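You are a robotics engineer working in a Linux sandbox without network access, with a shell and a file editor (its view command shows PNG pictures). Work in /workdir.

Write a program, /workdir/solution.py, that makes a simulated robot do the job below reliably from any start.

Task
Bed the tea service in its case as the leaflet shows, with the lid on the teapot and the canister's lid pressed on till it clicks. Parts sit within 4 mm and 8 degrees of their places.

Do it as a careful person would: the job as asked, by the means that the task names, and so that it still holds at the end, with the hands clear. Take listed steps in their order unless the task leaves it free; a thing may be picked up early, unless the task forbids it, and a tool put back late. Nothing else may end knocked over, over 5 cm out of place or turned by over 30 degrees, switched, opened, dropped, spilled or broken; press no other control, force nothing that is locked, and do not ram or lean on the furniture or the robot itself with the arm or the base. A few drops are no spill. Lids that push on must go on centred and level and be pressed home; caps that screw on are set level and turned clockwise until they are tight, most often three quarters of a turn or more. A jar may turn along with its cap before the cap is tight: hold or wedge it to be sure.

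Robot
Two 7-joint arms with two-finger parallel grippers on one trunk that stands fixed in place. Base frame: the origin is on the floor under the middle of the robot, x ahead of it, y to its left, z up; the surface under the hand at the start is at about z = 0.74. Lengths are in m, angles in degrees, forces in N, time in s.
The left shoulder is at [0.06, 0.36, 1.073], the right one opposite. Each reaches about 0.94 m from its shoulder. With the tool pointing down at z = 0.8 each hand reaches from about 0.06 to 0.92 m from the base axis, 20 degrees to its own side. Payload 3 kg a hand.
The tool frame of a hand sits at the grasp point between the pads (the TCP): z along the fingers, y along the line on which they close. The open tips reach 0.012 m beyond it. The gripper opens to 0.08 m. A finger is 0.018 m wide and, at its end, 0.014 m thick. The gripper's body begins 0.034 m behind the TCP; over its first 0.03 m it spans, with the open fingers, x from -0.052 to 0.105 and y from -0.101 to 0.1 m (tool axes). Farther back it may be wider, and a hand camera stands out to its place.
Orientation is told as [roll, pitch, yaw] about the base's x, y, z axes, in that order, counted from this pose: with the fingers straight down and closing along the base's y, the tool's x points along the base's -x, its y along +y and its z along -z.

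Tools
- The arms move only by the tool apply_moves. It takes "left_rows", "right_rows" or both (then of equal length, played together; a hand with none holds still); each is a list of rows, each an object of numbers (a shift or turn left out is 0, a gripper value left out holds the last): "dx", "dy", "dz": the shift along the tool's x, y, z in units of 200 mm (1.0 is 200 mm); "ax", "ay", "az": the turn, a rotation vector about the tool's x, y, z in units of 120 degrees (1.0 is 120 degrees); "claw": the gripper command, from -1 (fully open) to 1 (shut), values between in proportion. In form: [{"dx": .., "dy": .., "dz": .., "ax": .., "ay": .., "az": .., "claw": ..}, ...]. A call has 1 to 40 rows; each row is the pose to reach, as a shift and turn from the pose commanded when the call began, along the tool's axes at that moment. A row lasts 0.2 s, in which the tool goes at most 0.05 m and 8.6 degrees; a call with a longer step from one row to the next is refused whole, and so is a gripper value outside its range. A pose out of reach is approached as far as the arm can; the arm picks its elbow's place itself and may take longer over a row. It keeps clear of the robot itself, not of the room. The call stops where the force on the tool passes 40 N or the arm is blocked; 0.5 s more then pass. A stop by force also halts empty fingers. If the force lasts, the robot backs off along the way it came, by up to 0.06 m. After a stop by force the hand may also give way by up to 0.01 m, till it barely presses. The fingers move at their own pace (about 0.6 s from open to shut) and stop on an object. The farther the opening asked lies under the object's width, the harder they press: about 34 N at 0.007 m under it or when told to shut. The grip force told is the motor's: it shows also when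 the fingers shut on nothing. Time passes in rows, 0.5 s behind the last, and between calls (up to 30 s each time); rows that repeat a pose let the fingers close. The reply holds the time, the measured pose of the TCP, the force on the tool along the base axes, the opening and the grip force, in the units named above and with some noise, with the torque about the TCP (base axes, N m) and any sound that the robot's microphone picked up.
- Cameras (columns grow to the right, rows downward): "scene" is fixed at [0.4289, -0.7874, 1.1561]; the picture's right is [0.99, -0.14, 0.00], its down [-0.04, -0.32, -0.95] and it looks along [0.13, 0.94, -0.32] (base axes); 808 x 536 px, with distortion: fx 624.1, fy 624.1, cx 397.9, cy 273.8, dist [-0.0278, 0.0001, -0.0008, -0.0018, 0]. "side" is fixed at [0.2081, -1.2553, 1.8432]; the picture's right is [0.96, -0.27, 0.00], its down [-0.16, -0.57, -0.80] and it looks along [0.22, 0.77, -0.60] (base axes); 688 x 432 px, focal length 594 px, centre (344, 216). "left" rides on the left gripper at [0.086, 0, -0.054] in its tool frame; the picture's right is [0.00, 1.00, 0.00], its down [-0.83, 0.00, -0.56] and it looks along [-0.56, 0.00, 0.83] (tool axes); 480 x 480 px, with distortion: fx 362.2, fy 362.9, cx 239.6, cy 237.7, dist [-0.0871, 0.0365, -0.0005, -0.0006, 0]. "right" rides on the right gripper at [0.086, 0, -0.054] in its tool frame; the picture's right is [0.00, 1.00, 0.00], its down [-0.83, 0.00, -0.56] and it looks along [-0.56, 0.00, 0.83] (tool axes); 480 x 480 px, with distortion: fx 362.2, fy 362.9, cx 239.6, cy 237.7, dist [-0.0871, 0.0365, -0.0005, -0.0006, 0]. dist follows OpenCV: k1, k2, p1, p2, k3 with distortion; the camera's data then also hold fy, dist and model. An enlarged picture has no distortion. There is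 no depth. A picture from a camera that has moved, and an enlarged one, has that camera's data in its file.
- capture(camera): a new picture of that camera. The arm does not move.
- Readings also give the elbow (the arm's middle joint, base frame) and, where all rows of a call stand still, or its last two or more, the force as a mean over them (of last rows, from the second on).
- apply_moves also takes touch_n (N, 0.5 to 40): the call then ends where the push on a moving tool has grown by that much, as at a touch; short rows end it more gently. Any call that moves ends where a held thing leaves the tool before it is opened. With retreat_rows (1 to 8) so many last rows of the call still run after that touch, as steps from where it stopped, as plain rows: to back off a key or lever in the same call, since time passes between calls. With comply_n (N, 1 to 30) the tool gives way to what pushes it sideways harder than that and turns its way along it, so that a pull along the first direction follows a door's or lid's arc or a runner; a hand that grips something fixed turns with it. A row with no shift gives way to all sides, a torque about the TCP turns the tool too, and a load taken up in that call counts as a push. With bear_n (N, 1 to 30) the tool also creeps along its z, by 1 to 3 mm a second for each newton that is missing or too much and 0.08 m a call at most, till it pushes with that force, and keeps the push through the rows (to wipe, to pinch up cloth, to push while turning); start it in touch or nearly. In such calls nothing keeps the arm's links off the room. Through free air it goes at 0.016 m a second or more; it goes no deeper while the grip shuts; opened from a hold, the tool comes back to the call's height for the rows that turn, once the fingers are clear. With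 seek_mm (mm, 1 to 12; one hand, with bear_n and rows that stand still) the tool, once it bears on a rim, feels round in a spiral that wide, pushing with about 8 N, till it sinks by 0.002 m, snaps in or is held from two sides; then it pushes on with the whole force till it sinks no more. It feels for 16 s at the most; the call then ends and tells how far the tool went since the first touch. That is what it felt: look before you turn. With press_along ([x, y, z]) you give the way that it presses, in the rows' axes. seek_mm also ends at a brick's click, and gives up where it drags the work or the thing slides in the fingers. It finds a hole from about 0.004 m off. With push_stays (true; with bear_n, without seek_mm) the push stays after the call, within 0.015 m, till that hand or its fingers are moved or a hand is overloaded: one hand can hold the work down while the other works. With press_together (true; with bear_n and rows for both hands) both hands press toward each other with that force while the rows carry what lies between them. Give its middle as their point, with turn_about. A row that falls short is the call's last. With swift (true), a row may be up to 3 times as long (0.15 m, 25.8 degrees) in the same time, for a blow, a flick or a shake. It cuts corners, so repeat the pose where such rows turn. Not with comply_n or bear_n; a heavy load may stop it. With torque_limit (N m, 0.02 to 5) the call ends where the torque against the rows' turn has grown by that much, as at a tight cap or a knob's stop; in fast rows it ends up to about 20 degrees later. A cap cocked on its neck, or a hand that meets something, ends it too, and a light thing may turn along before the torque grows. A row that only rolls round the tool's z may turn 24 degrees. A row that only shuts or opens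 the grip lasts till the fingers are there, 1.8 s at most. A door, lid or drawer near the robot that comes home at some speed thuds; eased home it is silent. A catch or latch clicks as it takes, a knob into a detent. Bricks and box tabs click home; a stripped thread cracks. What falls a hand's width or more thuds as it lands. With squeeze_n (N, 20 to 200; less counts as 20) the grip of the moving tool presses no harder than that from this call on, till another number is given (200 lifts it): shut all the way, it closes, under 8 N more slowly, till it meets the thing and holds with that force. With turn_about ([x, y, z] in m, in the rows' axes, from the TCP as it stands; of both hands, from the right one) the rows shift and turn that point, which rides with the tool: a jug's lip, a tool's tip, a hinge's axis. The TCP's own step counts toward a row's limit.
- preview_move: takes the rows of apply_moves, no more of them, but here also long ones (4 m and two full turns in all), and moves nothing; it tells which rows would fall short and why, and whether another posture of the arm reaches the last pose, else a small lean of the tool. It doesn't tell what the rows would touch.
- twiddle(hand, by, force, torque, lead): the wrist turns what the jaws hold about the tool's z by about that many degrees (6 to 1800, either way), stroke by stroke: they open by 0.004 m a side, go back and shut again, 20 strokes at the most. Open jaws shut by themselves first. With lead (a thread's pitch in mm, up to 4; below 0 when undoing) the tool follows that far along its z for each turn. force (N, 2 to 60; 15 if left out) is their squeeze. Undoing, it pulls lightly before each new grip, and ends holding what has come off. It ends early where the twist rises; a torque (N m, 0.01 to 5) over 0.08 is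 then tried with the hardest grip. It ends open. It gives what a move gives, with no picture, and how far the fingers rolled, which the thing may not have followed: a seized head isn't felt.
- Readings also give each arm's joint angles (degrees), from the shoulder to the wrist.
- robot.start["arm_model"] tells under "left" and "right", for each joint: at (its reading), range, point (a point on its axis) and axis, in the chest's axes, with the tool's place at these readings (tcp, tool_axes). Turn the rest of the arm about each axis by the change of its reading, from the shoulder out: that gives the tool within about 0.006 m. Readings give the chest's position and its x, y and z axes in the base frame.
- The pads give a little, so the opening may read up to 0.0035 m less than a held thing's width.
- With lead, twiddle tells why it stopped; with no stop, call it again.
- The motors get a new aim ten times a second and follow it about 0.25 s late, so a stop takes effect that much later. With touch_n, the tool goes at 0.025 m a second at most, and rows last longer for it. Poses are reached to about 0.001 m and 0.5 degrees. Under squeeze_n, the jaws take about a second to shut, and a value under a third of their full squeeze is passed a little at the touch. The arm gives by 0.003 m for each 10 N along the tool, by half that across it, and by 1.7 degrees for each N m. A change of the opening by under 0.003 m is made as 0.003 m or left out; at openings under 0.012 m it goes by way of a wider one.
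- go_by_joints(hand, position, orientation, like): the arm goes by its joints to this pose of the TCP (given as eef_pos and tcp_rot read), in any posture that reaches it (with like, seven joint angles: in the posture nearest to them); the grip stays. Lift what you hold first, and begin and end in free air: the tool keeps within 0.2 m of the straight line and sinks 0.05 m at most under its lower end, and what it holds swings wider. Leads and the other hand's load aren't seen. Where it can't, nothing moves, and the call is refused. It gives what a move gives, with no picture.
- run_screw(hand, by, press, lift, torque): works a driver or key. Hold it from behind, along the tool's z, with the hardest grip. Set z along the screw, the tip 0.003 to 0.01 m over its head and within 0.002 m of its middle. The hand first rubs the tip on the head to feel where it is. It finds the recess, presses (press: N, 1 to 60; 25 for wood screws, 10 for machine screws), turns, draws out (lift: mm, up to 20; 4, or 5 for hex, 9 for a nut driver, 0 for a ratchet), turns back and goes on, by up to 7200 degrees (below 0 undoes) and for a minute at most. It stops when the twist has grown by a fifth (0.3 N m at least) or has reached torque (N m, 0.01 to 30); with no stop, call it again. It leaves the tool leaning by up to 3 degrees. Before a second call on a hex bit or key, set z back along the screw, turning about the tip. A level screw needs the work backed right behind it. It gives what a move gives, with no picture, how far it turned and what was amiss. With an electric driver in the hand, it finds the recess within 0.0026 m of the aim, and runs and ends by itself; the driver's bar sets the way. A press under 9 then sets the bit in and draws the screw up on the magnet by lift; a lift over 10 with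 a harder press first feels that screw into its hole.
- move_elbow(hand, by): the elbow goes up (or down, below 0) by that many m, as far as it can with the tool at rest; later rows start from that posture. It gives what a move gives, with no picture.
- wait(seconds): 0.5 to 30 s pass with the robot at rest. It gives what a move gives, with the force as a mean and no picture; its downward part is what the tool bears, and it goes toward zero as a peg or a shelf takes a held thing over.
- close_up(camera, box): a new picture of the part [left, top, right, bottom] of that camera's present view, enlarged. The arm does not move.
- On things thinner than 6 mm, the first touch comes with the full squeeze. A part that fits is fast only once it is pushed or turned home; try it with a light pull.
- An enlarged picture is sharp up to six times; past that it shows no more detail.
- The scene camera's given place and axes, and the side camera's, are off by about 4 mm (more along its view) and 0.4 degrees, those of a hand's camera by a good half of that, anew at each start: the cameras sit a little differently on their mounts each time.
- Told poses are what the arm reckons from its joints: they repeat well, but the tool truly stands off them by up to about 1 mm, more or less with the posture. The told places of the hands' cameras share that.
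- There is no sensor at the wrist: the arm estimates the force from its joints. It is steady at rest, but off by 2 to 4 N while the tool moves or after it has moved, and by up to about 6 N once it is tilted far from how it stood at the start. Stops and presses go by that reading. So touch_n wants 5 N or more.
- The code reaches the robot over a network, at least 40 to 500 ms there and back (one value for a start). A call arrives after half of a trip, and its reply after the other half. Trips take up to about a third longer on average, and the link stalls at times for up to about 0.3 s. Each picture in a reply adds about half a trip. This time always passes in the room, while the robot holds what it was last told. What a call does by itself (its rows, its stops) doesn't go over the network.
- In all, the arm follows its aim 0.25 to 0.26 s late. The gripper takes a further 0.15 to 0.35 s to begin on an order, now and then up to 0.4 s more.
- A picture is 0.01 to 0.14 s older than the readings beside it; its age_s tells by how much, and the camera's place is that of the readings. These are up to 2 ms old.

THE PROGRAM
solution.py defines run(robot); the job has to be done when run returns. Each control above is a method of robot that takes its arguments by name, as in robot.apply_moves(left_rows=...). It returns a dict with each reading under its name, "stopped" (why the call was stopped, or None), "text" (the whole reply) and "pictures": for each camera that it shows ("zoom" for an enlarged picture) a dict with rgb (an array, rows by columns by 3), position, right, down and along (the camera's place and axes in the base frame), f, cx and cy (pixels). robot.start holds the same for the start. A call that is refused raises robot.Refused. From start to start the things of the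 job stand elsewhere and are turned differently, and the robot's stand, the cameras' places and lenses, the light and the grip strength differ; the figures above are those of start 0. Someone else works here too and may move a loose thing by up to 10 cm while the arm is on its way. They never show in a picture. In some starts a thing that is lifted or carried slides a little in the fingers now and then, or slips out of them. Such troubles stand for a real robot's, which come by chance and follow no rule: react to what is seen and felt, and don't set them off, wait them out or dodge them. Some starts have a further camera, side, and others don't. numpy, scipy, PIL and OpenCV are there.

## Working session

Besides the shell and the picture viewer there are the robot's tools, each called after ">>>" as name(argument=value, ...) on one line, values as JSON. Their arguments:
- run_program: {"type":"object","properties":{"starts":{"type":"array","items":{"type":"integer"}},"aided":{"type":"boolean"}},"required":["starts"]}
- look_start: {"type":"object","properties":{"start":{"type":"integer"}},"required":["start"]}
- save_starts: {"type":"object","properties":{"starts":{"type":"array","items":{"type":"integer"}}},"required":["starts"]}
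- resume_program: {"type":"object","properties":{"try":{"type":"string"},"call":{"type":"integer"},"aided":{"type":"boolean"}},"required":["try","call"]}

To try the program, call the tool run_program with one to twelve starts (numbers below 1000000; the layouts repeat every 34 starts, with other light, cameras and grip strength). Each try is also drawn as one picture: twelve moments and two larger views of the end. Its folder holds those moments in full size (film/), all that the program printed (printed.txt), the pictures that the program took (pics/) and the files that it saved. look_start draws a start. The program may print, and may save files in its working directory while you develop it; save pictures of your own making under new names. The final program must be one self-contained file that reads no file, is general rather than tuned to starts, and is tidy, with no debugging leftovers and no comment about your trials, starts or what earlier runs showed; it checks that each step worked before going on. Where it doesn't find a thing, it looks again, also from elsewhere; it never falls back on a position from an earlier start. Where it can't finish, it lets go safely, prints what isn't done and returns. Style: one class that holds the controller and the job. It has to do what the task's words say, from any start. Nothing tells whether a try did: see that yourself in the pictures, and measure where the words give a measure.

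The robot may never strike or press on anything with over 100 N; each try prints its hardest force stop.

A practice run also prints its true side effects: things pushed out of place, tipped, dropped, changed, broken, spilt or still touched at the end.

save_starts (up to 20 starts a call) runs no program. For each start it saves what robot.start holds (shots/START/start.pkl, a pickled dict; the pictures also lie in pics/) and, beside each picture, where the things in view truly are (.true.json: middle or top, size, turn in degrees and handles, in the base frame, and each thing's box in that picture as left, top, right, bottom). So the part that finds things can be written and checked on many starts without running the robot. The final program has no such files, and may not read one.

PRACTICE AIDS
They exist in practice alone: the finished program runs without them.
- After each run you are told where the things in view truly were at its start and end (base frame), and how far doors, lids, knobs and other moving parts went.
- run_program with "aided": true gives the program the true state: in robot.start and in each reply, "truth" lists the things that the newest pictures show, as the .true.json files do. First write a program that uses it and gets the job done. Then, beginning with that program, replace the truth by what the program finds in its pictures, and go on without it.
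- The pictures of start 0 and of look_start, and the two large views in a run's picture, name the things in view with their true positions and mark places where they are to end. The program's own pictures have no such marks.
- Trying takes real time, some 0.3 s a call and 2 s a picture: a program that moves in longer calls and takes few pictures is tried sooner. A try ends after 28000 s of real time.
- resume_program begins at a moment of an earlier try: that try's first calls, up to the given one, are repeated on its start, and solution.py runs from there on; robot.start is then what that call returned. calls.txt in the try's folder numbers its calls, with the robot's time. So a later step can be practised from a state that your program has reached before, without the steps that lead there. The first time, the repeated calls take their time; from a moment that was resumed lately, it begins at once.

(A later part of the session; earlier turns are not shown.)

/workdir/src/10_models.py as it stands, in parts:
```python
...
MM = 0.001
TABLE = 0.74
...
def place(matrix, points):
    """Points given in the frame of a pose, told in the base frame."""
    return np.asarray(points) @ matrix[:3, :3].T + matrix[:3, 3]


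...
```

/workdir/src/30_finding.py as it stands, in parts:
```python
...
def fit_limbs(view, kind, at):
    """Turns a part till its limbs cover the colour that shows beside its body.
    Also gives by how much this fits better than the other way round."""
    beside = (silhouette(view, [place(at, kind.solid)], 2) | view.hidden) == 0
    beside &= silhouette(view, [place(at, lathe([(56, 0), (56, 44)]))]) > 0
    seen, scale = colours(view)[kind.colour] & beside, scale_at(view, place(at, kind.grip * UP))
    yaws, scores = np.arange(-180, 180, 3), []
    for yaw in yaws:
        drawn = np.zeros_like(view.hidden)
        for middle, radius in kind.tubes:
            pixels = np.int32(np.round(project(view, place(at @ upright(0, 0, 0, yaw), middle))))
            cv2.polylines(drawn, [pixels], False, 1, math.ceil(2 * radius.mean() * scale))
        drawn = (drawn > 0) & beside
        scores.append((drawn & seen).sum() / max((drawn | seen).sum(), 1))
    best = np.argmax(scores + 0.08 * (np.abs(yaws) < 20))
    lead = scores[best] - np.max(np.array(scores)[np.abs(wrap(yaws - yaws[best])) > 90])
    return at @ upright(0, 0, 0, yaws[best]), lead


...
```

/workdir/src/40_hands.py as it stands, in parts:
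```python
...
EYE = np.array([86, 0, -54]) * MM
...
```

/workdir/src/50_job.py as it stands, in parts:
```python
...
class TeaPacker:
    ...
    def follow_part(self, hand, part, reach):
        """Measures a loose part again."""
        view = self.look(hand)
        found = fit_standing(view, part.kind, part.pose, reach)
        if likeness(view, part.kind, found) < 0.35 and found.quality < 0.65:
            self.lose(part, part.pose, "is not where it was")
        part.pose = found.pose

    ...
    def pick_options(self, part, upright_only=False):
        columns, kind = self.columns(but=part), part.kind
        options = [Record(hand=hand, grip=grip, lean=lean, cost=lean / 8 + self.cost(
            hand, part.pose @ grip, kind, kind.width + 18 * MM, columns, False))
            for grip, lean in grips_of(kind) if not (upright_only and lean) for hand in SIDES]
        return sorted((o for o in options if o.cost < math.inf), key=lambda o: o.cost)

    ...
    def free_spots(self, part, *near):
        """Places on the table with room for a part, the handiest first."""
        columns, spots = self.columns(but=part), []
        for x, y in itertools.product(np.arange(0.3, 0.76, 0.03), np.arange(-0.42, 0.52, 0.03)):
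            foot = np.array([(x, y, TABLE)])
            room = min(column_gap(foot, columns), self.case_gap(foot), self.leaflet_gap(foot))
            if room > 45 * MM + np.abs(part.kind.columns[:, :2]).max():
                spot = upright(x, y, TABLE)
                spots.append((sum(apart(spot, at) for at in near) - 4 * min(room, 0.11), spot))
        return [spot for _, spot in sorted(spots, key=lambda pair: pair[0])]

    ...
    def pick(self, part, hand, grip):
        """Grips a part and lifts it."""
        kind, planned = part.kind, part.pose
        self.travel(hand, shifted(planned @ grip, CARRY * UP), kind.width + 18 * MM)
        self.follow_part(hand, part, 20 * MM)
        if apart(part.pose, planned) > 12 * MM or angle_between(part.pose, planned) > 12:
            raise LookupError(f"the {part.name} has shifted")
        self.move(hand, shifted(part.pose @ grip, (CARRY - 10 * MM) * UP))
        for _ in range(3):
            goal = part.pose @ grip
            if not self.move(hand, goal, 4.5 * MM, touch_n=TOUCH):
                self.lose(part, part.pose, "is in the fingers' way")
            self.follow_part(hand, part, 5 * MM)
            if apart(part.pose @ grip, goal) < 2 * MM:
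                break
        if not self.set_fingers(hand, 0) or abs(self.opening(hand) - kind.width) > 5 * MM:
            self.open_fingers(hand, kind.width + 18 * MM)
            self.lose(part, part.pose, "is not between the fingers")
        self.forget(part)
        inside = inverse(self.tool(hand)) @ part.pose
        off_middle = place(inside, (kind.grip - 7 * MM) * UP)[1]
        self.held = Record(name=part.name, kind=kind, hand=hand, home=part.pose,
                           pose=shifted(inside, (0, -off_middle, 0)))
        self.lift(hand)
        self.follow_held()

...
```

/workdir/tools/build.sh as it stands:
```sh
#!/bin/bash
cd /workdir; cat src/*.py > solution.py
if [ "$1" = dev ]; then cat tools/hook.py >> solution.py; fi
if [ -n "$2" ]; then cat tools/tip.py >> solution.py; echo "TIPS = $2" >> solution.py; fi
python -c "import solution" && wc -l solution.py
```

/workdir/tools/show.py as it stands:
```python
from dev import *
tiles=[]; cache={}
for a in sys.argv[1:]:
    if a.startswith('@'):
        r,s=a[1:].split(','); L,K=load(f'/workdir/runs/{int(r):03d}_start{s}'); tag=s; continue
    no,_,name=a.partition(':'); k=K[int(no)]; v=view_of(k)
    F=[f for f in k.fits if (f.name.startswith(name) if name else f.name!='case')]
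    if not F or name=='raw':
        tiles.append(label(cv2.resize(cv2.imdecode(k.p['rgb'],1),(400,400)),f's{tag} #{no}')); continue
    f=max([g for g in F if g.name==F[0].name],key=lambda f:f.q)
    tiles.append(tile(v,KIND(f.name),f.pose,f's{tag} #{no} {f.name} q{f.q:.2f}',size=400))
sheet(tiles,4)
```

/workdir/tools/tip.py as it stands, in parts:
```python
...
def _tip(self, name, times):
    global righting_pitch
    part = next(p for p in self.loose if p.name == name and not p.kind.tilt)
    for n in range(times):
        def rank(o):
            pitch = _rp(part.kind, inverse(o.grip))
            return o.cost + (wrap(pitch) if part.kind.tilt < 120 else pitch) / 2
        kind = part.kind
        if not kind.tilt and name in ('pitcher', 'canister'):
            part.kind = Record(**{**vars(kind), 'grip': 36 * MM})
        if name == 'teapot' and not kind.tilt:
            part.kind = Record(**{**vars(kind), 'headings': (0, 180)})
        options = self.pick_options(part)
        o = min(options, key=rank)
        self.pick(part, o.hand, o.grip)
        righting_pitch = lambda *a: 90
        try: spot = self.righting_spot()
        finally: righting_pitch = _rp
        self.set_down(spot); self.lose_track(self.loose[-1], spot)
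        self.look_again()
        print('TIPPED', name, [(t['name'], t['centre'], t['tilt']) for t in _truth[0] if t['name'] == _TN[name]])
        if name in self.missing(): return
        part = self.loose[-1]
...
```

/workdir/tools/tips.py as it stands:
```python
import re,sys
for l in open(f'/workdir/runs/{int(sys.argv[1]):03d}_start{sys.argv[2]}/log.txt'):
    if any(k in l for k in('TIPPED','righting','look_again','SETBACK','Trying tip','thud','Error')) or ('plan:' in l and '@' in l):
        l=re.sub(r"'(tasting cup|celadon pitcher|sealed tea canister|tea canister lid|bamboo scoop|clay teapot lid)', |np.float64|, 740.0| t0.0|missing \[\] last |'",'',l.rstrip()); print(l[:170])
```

```bash
cd /workdir && for s in 0 31 33 32; do echo "## $s"; python tools/tips.py 15 $s | cut -c1-135 | grep -v TIPPED; done; grep -h -B1 "Trying tip" runs/015_start0/log.txt | cut -c1-150; grep -h untwist runs/015*/log.txt
```

```text
## 0
Trying tip failed the teapot is not where it was
81 look_again: #12 (teapot, 0.91, [420.7, 334.9] y-88.8,  ERR[1.7, -1.1, -0.5] tt0 dy-1)
Trying tip failed the pitcher is not where it was
104 look_again: #16 (pitcher, 0.67, [820.7, -123.7] y0.0,  ERR[0.7, -1.7, 0.0] tt0)
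123 righting_spot: [506.1, 344.0, 771.7] y36.5 t97.3 tool [0.481, -3.576, 0.768, 25.0, -0.0, 67.0] want 90
152 look_again: #24 (canister@90, 0.86, [516.7, 333.5] y158.1,  ERR[0.8, -1.1, 0.1] tt90 dy90)
171 righting_spot: [512.0, 344.1, 773.2] y151.5 t87.4 tool [0.481, -3.576, 0.774, 25.0, 0.0, 72.0] want 90
201 look_again: #31 (canister@180, 0.73, [536.8, 332.9] y-0.0,  ERR[0.8, -0.1, 0.0] tt180)
221 righting_spot: [619.0, 465.6, 767.2] y126.6 t94.9 tool [0.582, 11.889, 0.765, 85.0, -0.0, 65.0] want 90
251 look_again: #38 (canister lid@180, 0.9, [636.7, 495.8] y0.0,  ERR[0.7, -0.2, 0.5] tt180)
268 righting_spot: [567.5, 222.1, 767.1] y72.8 t95.0 tool [0.553, -12.529, 0.765, 85.0, -0.0, 65.0] want 90
286 look_again: #43 (green cup, 0.84, [560.1, 221.8] y-0.0,  ERR[1.1, -1.2, -0.5] tt0)
410 plan: == step 3 canister@180 at [536.8, 332.9] y-0.0 -> left cost 36.9 polar [0.48, -3.26, 0.78, -11.74, -0.0, -30.0] spot False
431 righting_spot: [474.0, 346.4, 772.9] y80.1 t96.5 tool [0.45, -0.0, 0.768, 65.0, -0.0, 67.0] want 151
459 look_again: #73 (canister@90, 0.88, [502.2, 347.8] y21.7,  ERR[0.1, -0.8, 0.1] tt90 dy-90)
459 plan: == step 3 canister@90 at [502.2, 347.8] y21.7 -> left cost 7.3 polar [0.44, -1.58, 0.77, 68.3, 0.0, -30.0] spot False
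477 righting_spot: [479.4, 370.5, 761.6] y-20.1 t89.7 tool [0.45, -0.0, 0.762, 25.0, 0.0, 60.0] want 60
501 look_again: #78 (canister, 0.79, [502.5, 362.9] y-0.0,  ERR[1.5, -0.1, 0.0] tt0)
529 plan: == step 4 canister lid@180 at [636.7, 495.8] y0.0 -> left cost 36.8 polar [0.59, 13.25, 0.76, -13.25, -0.0, -30.0] spot False
543 righting_spot: [560.0, 438.0, 806.7] y95.1 t120.3 tool [0.518, 10.008, 0.798, 85.0, 0.0, 90.0] want 150
562 look_again: #89 (canister lid, 0.91, [573.9, 452.5] y-0.0,  ERR[0.9, -0.5, 0.5] tt0)
## 31
Trying tip failed the teapot is not where it was
77 look_again: #12 (teapot, 0.86, [511.4, 284.2] y22.7,  ERR[0.4, -0.8, -0.5] tt0 dy-0)
94 righting_spot: [534.3, -347.8, 775.1] y-65.0 t99.1 tool [0.51, -0.0, 0.771, -65.0, 0.0, 69.0] want 90
122 look_again: #19 (pitcher@92, 0.69, [560.2, -361.9] y158.3,  ERR[-0.5, 1.0, 0.2] tt92 dy85)
138 righting_spot: [534.6, -139.7, 772.0] y-62.7 t96.3 tool [0.552, 22.38, 0.767, -85.0, 0.0, 66.0] want 90
165 look_again: #26 (canister@90, 0.72, [542.6, -151.9] y164.2,  ERR[0.8, -0.1, 0.1] tt90 dy-90)
187 righting_spot: [335.5, -88.4, 781.6] y79.1 t102.6 tool [0.551, -60.642, 0.776, 5.0, 0.0, 73.0] want 90
215 look_again: #33 (canister@180, 0.71, [334.5, -94.9] y0.0, )
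233 righting_spot: [617.2, 378.2, 768.4] y57.7 t96.0 tool [0.571, 3.013, 0.767, 85.0, -0.0, 66.0] want 90
258 look_again: #40 (canister lid@180, 0.93, [642.6, 400.6] y0.0, )
276 righting_spot: [563.4, -207.1, 766.5] y-94.5 t94.3 tool [0.56, 15.524, 0.764, -65.0, 0.0, 64.0] want 90
306 look_again: #47 (green cup@63, 0.94, [505.5, -205.7] y-3.5, )
372 plan: == step 2 pitcher@92 at [560.2, -361.9] y158.3 -> right cost 8.1 polar [0.5, -0.22, 0.77, 113.48, 0.0, -30.0] spot False
390 righting_spot: [536.6, -331.9, 763.6] y3.4 t91.9 tool [0.511, 3.366, 0.763, -45.0, -0.0, 62.0] want 62
425 look_again: #67 (pitcher, 0.63, [562.1, -330.2] y0.0, )
452 plan: == step 3 canister@180 at [334.5, -94.9] y0.0 -> right cost 36.9 polar [0.38, 44.01, 0.78, 0.99, -0.0, -30.0] spot False
464 righting_spot: [329.3, -171.9, 772.7] y-55.0 t96.8 tool [0.366, 34.992, 0.768, -45.0, 0.0, 67.0] want 150
499 look_again: #80 (canister@90, 0.79, [349.5, -143.0] y36.6, )
499 plan: == step 3 canister@90 at [349.5, -143.0] y36.6 -> left cost 7.9 polar [0.58, -60.08, 0.77, 141.65, -0.0, -30.0] spot False
519 righting_spot: [365.4, -117.3, 761.7] y-99.8 t89.9 tool [0.592, -59.534, 0.764, 5.0, 0.0, 60.0] want 60
545 look_again: #87 (canister, 0.64, [359.5, -141.0] y-0.0, )
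570 plan: == step 4 canister lid@180 at [642.6, 400.6] y0.0 -> left cost 36.8 polar [0.58, 3.99, 0.76, -3.99, 0.0, -30.0] spot False
582 righting_spot: [557.0, 234.8, 808.9] y71.4 t120.4 tool [0.524, -13.241, 0.798, 85.0, 0.0, 90.0] want 150
597 look_again: #98 (canister lid, 0.96, [592.3, 251.1] y-0.0,  ERR[-0.7, -0.9, 0.5] tt0)
653 plan: == step 6 green cup@63 at [505.5, -205.7] y-3.5 -> right cost 1.3 polar [0.47, 19.11, 0.77, -67.66, 0.0, 0.0] spot False
683 plan: == step 7 green cup@63 at [505.5, -205.7] y-3.5 -> right cost 1.3 polar [0.47, 19.11, 0.77, -67.66, 0.0, 0.0] spot False
696 righting_spot: [484.2, -190.8, 755.4] y21.9 t62.5 tool [0.485, 21.801, 0.771, -45.0, 0.0, 63.0] want 63
709 look_again: #121 (green cup, 0.78, [505.0, -181.6] y-0.0,  ERR[0.0, 0.4, -0.5] tt0)
## 33
Trying tip failed the teapot is not where it was
85 look_again: #12 (teapot, 0.89, [476.7, 248.2] y24.9,  ERR[0.7, 0.2, -0.5] tt0 dy-0)
100 righting_spot: [502.2, -292.0, 773.9] y-43.0 t98.0 tool [0.484, 7.125, 0.769, -65.0, 0.0, 68.0] want 90
127 look_again: #19 (pitcher@92, 0.87, [530.1, -300.2] y168.9,  ERR[-0.4, -1.3, 0.2] tt92 dy88)
143 righting_spot: [508.2, -293.5, 790.1] y165.4 t107.0 tool [0.484, 7.125, 0.781, -65.0, -0.0, 77.0] want 90
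171 look_again: #26 (pitcher@180, 0.62, [512.5, -290.3] y-0.0,  ERR[-0.5, -1.3, 0.2] tt180)
192 righting_spot: [331.5, 115.8, 768.4] y-11.9 t91.4 tool [0.404, -41.987, 0.768, 45.0, 0.0, 67.0] want 90
220 look_again: #33 (canister@90, 0.84, [345.7, 105.4] y139.5,  ERR[0.1, -0.5, 0.1] tt90 dy-89)
238 righting_spot: [554.5, 395.0, 768.1] y58.1 t96.6 tool [0.511, 3.366, 0.768, 25.0, -0.0, 67.0] want 90
272 look_again: #40 (canister lid@90, 0.73, [558.1, 376.7] y166.0,  ERR[1.6, -1.5, -1.1] tt98 dy-86)
289 righting_spot: [598.2, 251.3, 766.3] y105.6 t93.9 tool [0.577, -8.973, 0.764, 85.0, 0.0, 64.0] want 90
320 look_again: #47 (white cup@63, 0.93, [586.0, 212.6] y75.6,  ERR[-0.3, -3.1, 4.2] tt63 dy142)
343 righting_spot: [597.4, 228.2, 759.3] y-159.9 t91.6 tool [0.582, -11.889, 0.76, 85.0, 0.0, 61.0] want 90
375 look_again: #54 (white cup@180, 0.81, [630.0, 230.4] y-0.0,  ERR[-0.0, -0.6, -0.5] tt180)
448 plan: == step 2 pitcher@180 at [512.5, -290.3] y-0.0 -> right cost 37.0 polar [0.46, 8.75, 0.78, 36.25, -0.0, -30.0] spot False
461 #70 SETBACK pitcher@180 q0.85 sh1.00 d[-0.4, 0.8, 0.0] ERR[-0.4, 0.2, 0.2] tt180 | stopped in row 4 (right hand): the held thing le
475 look_again: #73 (pitcher@180, 0.63, [510.2, -287.9] y0.0,  ERR[-0.8, -0.9, 0.2] tt180)
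475 plan: == step 2 pitcher@180 at [510.2, -287.9] y0.0 -> right cost 37.0 polar [0.46, 9.1, 0.78, 50.9, -0.0, -30.0] spot False
491 righting_spot: [499.9, -291.2, 772.6] y-117.8 t96.9 tool [0.484, 7.125, 0.768, -65.0, -0.0, 67.0] want 150
520 look_again: #80 (pitcher@92, 0.81, [522.9, -303.8] y-14.1,  ERR[-0.6, -0.4, 0.2] tt92 dy-52)
520 plan: == step 2 pitcher@92 at [522.9, -303.8] y-14.1 -> right cost 8.0 polar [0.47, 6.93, 0.77, -65.99, -0.0, -30.0] spot False
536 righting_spot: [508.1, -292.7, 763.7] y-13.1 t92.0 tool [0.484, 7.125, 0.762, -65.0, 0.0, 62.0] want 62
552 look_again: #85 (pitcher, 0.73, [532.0, -297.8] y0.0,  ERR[-1.0, 0.2, 0.0] tt0)
578 plan: == step 3 canister@90 at [345.7, 105.4] y139.5 -> right cost 7.0 polar [0.55, 58.45, 0.77, 36.04, 0.0, -30.0] spot False
591 righting_spot: [342.0, 63.8, 761.6] y56.3 t89.8 tool [0.541, 56.31, 0.763, -45.0, 0.0, 60.0] want 60
607 look_again: #96 (canister, 0.77, [355.0, 82.6] y0.0,  ERR[-0.0, -1.4, 0.0] tt0)
640 plan: == step 4 canister lid@90 at [558.1, 376.7] y166.0 -> left cost 10.2 polar [0.5, 1.92, 0.77, 29.05, 0.0, 0.0] spot [540.0, 33
668 plan: == step 4 canister lid@90 at [540.0, 330.0] y90.0 -> right cost 7.0 polar [0.84, 55.18, 0.77, -10.18, -6.0, -30.0] spot False
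682 #108 SETBACK canister lid@90 q0.29 sh1.00 d[-2.3, -2.1, 0.0] | None
707 look_again: #111 (canister lid@180, 0.81, [546.3, 309.5] y-0.0, )
707 plan: == step 4 canister lid@180 at [546.3, 309.5] y-0.0 -> left cost 36.9 polar [0.49, -5.93, 0.76, 5.93, 0.0, -30.0] spot False
730 righting_spot: [495.3, 297.0, 807.1] y57.1 t120.3 tool [0.454, -7.595, 0.798, 65.0, 0.0, 90.0] want 150
747 look_again: #116 (canister lid, 0.96, [528.0, 300.2] y0.0,  ERR[-0.0, -0.8, 0.5] tt0)
781 plan: == step 5 white cup@180 at [630.0, 230.4] y-0.0 -> left cost 36.9 polar [0.58, -12.81, 0.76, -17.19, -0.0, -30.0] spot False
876 plan: == step 8 white cup@180 at [630.0, 230.4] y-0.0 -> left cost 36.9 polar [0.58, -12.81, 0.76, -17.19, -0.0, -30.0] spot False
888 righting_spot: [582.3, 273.2, 764.2] y65.7 t93.0 tool [0.547, -9.462, 0.763, 45.0, -0.0, 63.0] want 150
922 look_again: #147 (white cup@63, 0.83, [600.0, 274.3] y-5.1,  ERR[-2.5, -2.3, 4.2] tt63 dy64)
922 plan: == step 8 white cup@63 at [600.0, 274.3] y-5.1 -> left cost 1.4 polar [0.55, -9.02, 0.77, 48.95, 0.0, 0.0] spot False
940 righting_spot: [569.9, 274.7, 755.9] y-11.4 t63.1 tool [0.547, -9.462, 0.784, 45.0, -0.0, 63.0] want 63
955 look_again: #152 (white cup, 0.91, [598.7, 274.2] y-0.0,  ERR[-1.3, -0.8, -0.5] tt0)
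## 32
Trying tip failed the teapot is not where it was
74 look_again: #13 (teapot, 0.94, [748.4, 398.3] y72.7,  ERR[-0.6, 0.3, -0.5] tt0 dy-0)
Trying tip failed the pitcher is not where it was
104 look_again: #19 (pitcher, 0.59, [641.0, -201.8] y0.0,  ERR[-1.0, -0.8, 0.0] tt0)
124 righting_spot: [326.3, 127.3, 771.1] y20.3 t96.4 tool [0.382, -45.0, 0.767, 5.0, -0.0, 66.0] want 90
148 look_again: #26 (canister@90, 0.85, [324.7, 117.4] y95.1,  ERR[-1.9, 1.0, 0.1] tt90 dy89)
164 righting_spot: [494.4, 308.0, 767.8] y47.5 t95.8 tool [0.454, -7.595, 0.767, 25.0, -0.0, 66.0] want 90
189 look_again: #33 (canister lid@180, 0.87, [523.9, 301.0] y-0.0, )
204 righting_spot: [604.1, 326.9, 766.6] y-1.2 t94.8 tool [0.573, -6.009, 0.765, 5.0, -0.0, 65.0] want 90
219 look_again: #38 (white cup, 0.94, [595.6, 337.6] y0.0, )
234 righting_spot: [604.6, 326.2, 767.0] y-16.0 t94.8 tool [0.573, -6.009, 0.765, 5.0, 0.0, 65.0] want 90
264 look_again: #45 (white cup@63, 0.93, [563.7, 338.1] y-7.5, )
354 plan: == step 3 canister@90 at [324.7, 117.4] y95.1 -> right cost 6.9 polar [0.55, 60.99, 0.77, -10.9, 0.0, -30.0] spot False
365 righting_spot: [283.9, 62.1, 761.7] y62.2 t90.1 tool [0.51, 61.928, 0.762, -45.0, 0.0, 60.0] want 60
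390 look_again: #71 (canister, 0.75, [295.6, 84.4] y-0.0, )
415 plan: == step 4 canister lid@180 at [523.9, 301.0] y-0.0 -> right cost 37.5 polar [0.81, 54.94, 0.76, -39.94, 0.0, -30.0] spot Fals
427 righting_spot: [426.4, -147.5, 797.0] y-71.7 t116.0 tool [0.443, 28.301, 0.798, -85.0, 0.0, 90.0] want 154
445 look_again: #82 (canister lid, 0.94, [465.1, -152.9] y-0.0,  ERR[-0.9, 0.1, 0.5] tt0)
476 plan: == step 5 white cup@63 at [563.7, 338.1] y-7.5 -> left cost 1.2 polar [0.5, -2.49, 0.77, 39.98, 0.0, 0.0] spot False
571 plan: == step 8 white cup@63 at [563.7, 338.1] y-7.5 -> left cost 1.2 polar [0.5, -2.49, 0.77, 39.98, 0.0, 0.0] spot False
582 righting_spot: [511.2, 304.0, 755.8] y-7.3 t63.5 tool [0.484, -7.125, 0.77, 45.0, 0.0, 64.0] want 64
596 look_again: #111 (white cup, 0.87, [533.4, 299.9] y-0.0,  ERR[-1.6, -0.1, -0.5] tt0)
70 follow_part: #10 True teapot q0.84 sh0.80 d[0.4, -0.0, 0.0] t0.0 ERR[0.2, -1.2, -0.5] tt0 dy-0
Trying tip failed the teapot is not where it was
81 look_again: #12 missing [] last ('teapot', 0.91, '[420.7, 334.9, 740.0] y-88.8 t0.0', ' ERR[1.7, -1.1, -0.5] tt0 dy-1')
Trying tip failed the pitcher is not where it was
498 untwist: left [-24.3, -20.5, -17.1, 145.8, -7.6, 53.8, -38.8] None
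75 untwist: left [-24.2, -20.0, -17.5, 145.4, -7.5, 54.1, -39.3] None
412 untwist: right [-23.7, -20.1, -17.9, 145.4, -7.4, 54.2, -39.0] None
485 untwist: right [-24.3, -20.5, -17.1, 145.7, -7.5, 53.7, -38.9] None
263 untwist: left [-23.4, -20.2, -18.2, 145.5, -7.4, 54.3, -38.9] None
700 untwist: right [-23.7, -20.2, -17.7, 145.3, -7.6, 54.1, -39.0] None
918 untwist: left [-24.2, -20.4, -17.6, 145.8, -7.4, 53.7, -39.0] None
```

```bash
cd /workdir/tools && python show.py @15,0 11 11:raw @15,31 11 @15,33 11 @15,32 12 16 @15,33 70 108
```

```text
(no output)
```

View /workdir/view/m.png

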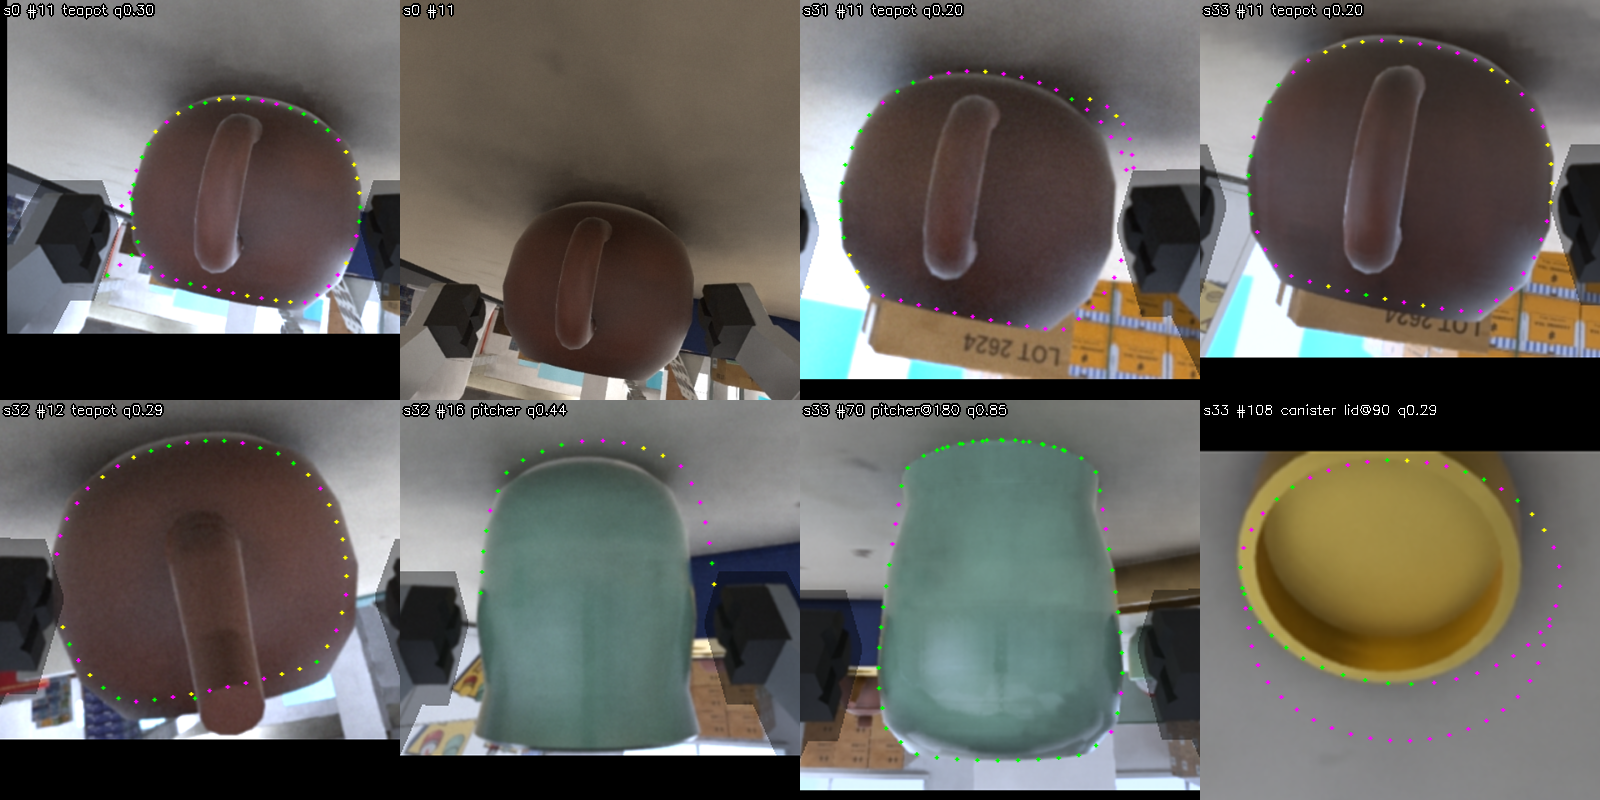

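```bash
cd /workdir && python - <<'E'
def sub(p,a,b,n=1):
    s=open(p).read(); assert s.count(a)>=1,(p,a); open(p,'w').write(s.replace(a,b) if n==0 else s.replace(a,b,n))
J='src/50_job.py'; F='src/30_finding.py'
sub(J,'''            self.follow_part(hand, part, 5 * MM)
            if apart''','''            if place(goal, EYE)[2] > TABLE + kind.height + 20 * MM:
                self.follow_part(hand, part, 5 * MM)
            if apart''')
sub(F,'''    best = np.argmax(scores + 0.08 * (np.abs(yaws) < 20))
''','''    if max(scores) < 0.3:
        return at, 0
    best = np.argmax(scores + 0.08 * (np.abs(yaws) < 20))
''')
sub(J,"np.arange(0.3, 0.76, 0.03)","np.arange(0.33, 0.76, 0.03)")
T='tools/tip.py'
sub(T,"""        options = self.pick_options(part)
""","""        if name in ('scoop', 'teapot lid', 'teapot') and not kind.tilt:
            part.kind = Record(**{**vars(part.kind), 'topples': 0})
        options = self.pick_options(part)
""")
E
tools/build.sh dev "[[('teapot',1),('scoop',1),('teapot lid',1)],[('teapot',1),('scoop',1),('teapot lid',1)]]"
```

```text
1563 solution.py
```

>>> run_program(starts=[0,31,33,32], aided=true)

```text
start 0: the program ran to its end; ended at 697 s after 330 calls; force stops 0; side effects: none; picture: runs/016_start0/film.png
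truly, at the start (base frame, m): tea service case middle [0.458, 0.08, 0.756], turned 73.0 degrees; clay teapot middle [0.419, 0.336, 0.762], turned -88.0 degrees; clay teapot lid middle [0.471, -0.158, 0.751], turned -59.0 degrees; celadon pitcher middle [0.735, -0.142, 0.768], turned 77.0 degrees; tasting cup middle [0.828, 0.361, 0.758], turned 142.0 degrees; tasting cup middle [0.628, 0.18, 0.758], turned 79.0 degrees; tasting cup middle [0.685, -0.223, 0.758], turned -157.0 degrees; tasting cup middle [0.657, 0.352, 0.758], turned -123.0 degrees; sealed tea canister middle [0.704, 0.156, 0.766], turned 38.0 degrees; bamboo scoop middle [0.576, -0.148, 0.748], turned -31.0 degrees; tea canister lid middle [0.636, 0.436, 0.746], turned -113.0 degrees
truly, at the end (base frame, m): tea service case middle [0.459, 0.081, 0.756], turned 73.0 degrees; clay teapot middle [0.399, 0.023, 0.774], turned 73.0 degrees; clay teapot lid middle [0.428, -0.203, 0.752], turned 124.0 degrees; celadon pitcher middle [0.428, 0.116, 0.78], turned 105.0 degrees; tasting cup middle [0.519, 0.122, 0.77], turned 125.0 degrees; tasting cup middle [0.503, 0.069, 0.77], turned 16.0 degrees; tasting cup middle [0.486, 0.016, 0.77], turned -114.0 degrees; tasting cup middle [0.469, -0.036, 0.77], turned -125.0 degrees; sealed tea canister middle [0.45, 0.188, 0.778], turned -10.0 degrees; bamboo scoop middle [0.53, 0.176, 0.771], turned 73.0 degrees; tea canister lid middle [0.45, 0.188, 0.803], turned -145.0 degrees
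Trying again: the teapot lid is not where it was
Trying again: the teapot lid is not where it was
Trying again: the teapot lid is not where it was
Trying again: the teapot lid is not where it was
Trying again: the teapot lid is not where it was
Trying again: the teapot lid is not where it was
Trying again: the teapot lid is not where it was
Not done: the teapot lid is not in its place.

start 31: the program ran to its end; ended at 719 s after 350 calls; force stops 0; side effects: none; picture: runs/016_start31/film.png
truly, at the start (base frame, m): tea service case middle [0.462, 0.053, 0.756], turned -9.0 degrees; clay teapot middle [0.511, 0.285, 0.762], turned 23.0 degrees; clay teapot lid middle [0.461, -0.126, 0.751], turned -13.0 degrees; celadon pitcher middle [0.596, -0.41, 0.768], turned 61.0 degrees; tasting cup middle [0.699, 0.131, 0.758], turned -10.0 degrees; tasting cup middle [0.384, -0.299, 0.758], turned 145.0 degrees; tasting cup middle [0.656, -0.259, 0.758], turned -96.0 degrees; tasting cup middle [0.743, 0.31, 0.758], turned -70.0 degrees; sealed tea canister middle [0.88, -0.252, 0.766], turned -39.0 degrees; bamboo scoop middle [0.72, -0.061, 0.748], turned 5.0 degrees; tea canister lid middle [0.794, 0.163, 0.746], turned -115.0 degrees
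truly, at the end (base frame, m): tea service case middle [0.464, 0.053, 0.756], turned -9.0 degrees; clay teapot middle [0.536, 0.394, 0.768], turned 160.0 degrees; clay teapot lid middle [0.35, -0.193, 0.753], turned -54.0 degrees; celadon pitcher middle [0.494, 0.088, 0.78], turned 113.0 degrees; tasting cup middle [0.512, -0.001, 0.77], turned -34.0 degrees; tasting cup middle [0.459, 0.008, 0.77], turned 91.0 degrees; tasting cup middle [0.406, 0.017, 0.77], turned 15.0 degrees; tasting cup middle [0.35, 0.027, 0.77], turned -125.0 degrees; sealed tea canister middle [0.57, 0.077, 0.778], turned -63.0 degrees; bamboo scoop middle [0.569, -0.004, 0.771], turned -9.0 degrees; tea canister lid middle [0.57, 0.077, 0.803], turned -139.0 degrees
Trying again: the teapot is not between the fingers
Trying again: the teapot is not where it was
Trying again: the teapot is not where it was
Trying again: the teapot is not where it was
Trying again: the teapot is not where it was
Trying again: the teapot is not where it was
Trying again: the teapot is not where it was
Not done: the teapot is not in its place.
Not done: the teapot lid is not in its place.

start 33: the program ran to its end; ended at 462 s after 252 calls; force stops 0; side effects: none; picture: runs/016_start33/film.png
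truly, at the start (base frame, m): tea service case middle [0.59, 0.0, 0.756], turned -90.0 degrees; clay teapot middle [0.476, 0.248, 0.762], turned 25.0 degrees; clay teapot lid middle [0.767, -0.328, 0.751], turned -167.0 degrees; celadon pitcher middle [0.608, -0.278, 0.768], turned 103.0 degrees; tasting cup middle [0.733, 0.153, 0.758], turned 143.0 degrees; tasting cup middle [0.678, -0.263, 0.758], turned -4.0 degrees; tasting cup middle [0.398, -0.035, 0.758], turned -69.0 degrees; tasting cup middle [0.648, 0.276, 0.758], turned -156.0 degrees; sealed tea canister middle [0.727, 0.044, 0.766], turned -166.0 degrees; bamboo scoop middle [0.463, -0.21, 0.748], turned 127.0 degrees; tea canister lid middle [0.674, 0.364, 0.746], turned -179.0 degrees
truly, at the end (base frame, m): tea service case middle [0.59, -0.002, 0.756], turned -90.0 degrees; clay teapot middle [0.63, 0.072, 0.774], turned -90.0 degrees; clay teapot lid middle [0.63, 0.071, 0.8], turned 117.0 degrees; celadon pitcher middle [0.63, -0.027, 0.78], turned 149.0 degrees; tasting cup middle [0.546, -0.059, 0.77], turned 82.0 degrees; tasting cup middle [0.545, 0.051, 0.77], turned -3.0 degrees; tasting cup middle [0.545, -0.004, 0.77], turned -54.0 degrees; tasting cup middle [0.546, 0.107, 0.77], turned -142.0 degrees; sealed tea canister middle [0.631, -0.102, 0.778], turned 119.0 degrees; bamboo scoop middle [0.551, -0.114, 0.771], turned 90.0 degrees; tea canister lid middle [0.631, -0.102, 0.803], turned 166.0 degrees
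Trying tip failed the teapot has shifted

start 32: the program ran to its end; ended at 590 s after 322 calls; force stops 0; side effects: none; picture: runs/016_start32/film.png
truly, at the start (base frame, m): tea service case middle [0.652, 0.024, 0.756], turned -93.0 degrees; clay teapot middle [0.749, 0.398, 0.762], turned 73.0 degrees; clay teapot lid middle [0.51, -0.187, 0.751], turned -52.0 degrees; celadon pitcher middle [0.642, -0.201, 0.768], turned 31.0 degrees; tasting cup middle [0.644, 0.288, 0.758], turned -165.0 degrees; tasting cup middle [0.417, 0.003, 0.758], turned -7.0 degrees; tasting cup middle [0.692, -0.291, 0.758], turned 122.0 degrees; tasting cup middle [0.418, 0.201, 0.758], turned -148.0 degrees; sealed tea canister middle [0.468, 0.097, 0.766], turned -98.0 degrees; bamboo scoop middle [0.418, -0.289, 0.748], turned -31.0 degrees; tea canister lid middle [0.854, 0.251, 0.746], turned 124.0 degrees
truly, at the end (base frame, m): tea service case middle [0.653, 0.023, 0.756], turned -93.0 degrees; clay teapot middle [0.696, 0.093, 0.774], turned -93.0 degrees; clay teapot lid middle [0.696, 0.092, 0.8], turned -23.0 degrees; celadon pitcher middle [0.692, -0.005, 0.78], turned 13.0 degrees; tasting cup middle [0.606, -0.031, 0.77], turned -168.0 degrees; tasting cup middle [0.607, 0.023, 0.77], turned 4.0 degrees; tasting cup middle [0.611, 0.078, 0.77], turned 149.0 degrees; tasting cup middle [0.614, 0.133, 0.77], turned -121.0 degrees; sealed tea canister middle [0.687, -0.078, 0.778], turned -116.0 degrees; bamboo scoop middle [0.608, -0.087, 0.771], turned -93.0 degrees; tea canister lid middle [0.687, -0.078, 0.803], turned 72.0 degrees
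Trying tip failed the scoop is not between the fingers
Trying again: the teapot lid is not where it was
Trying again: the teapot lid is not where it was
```

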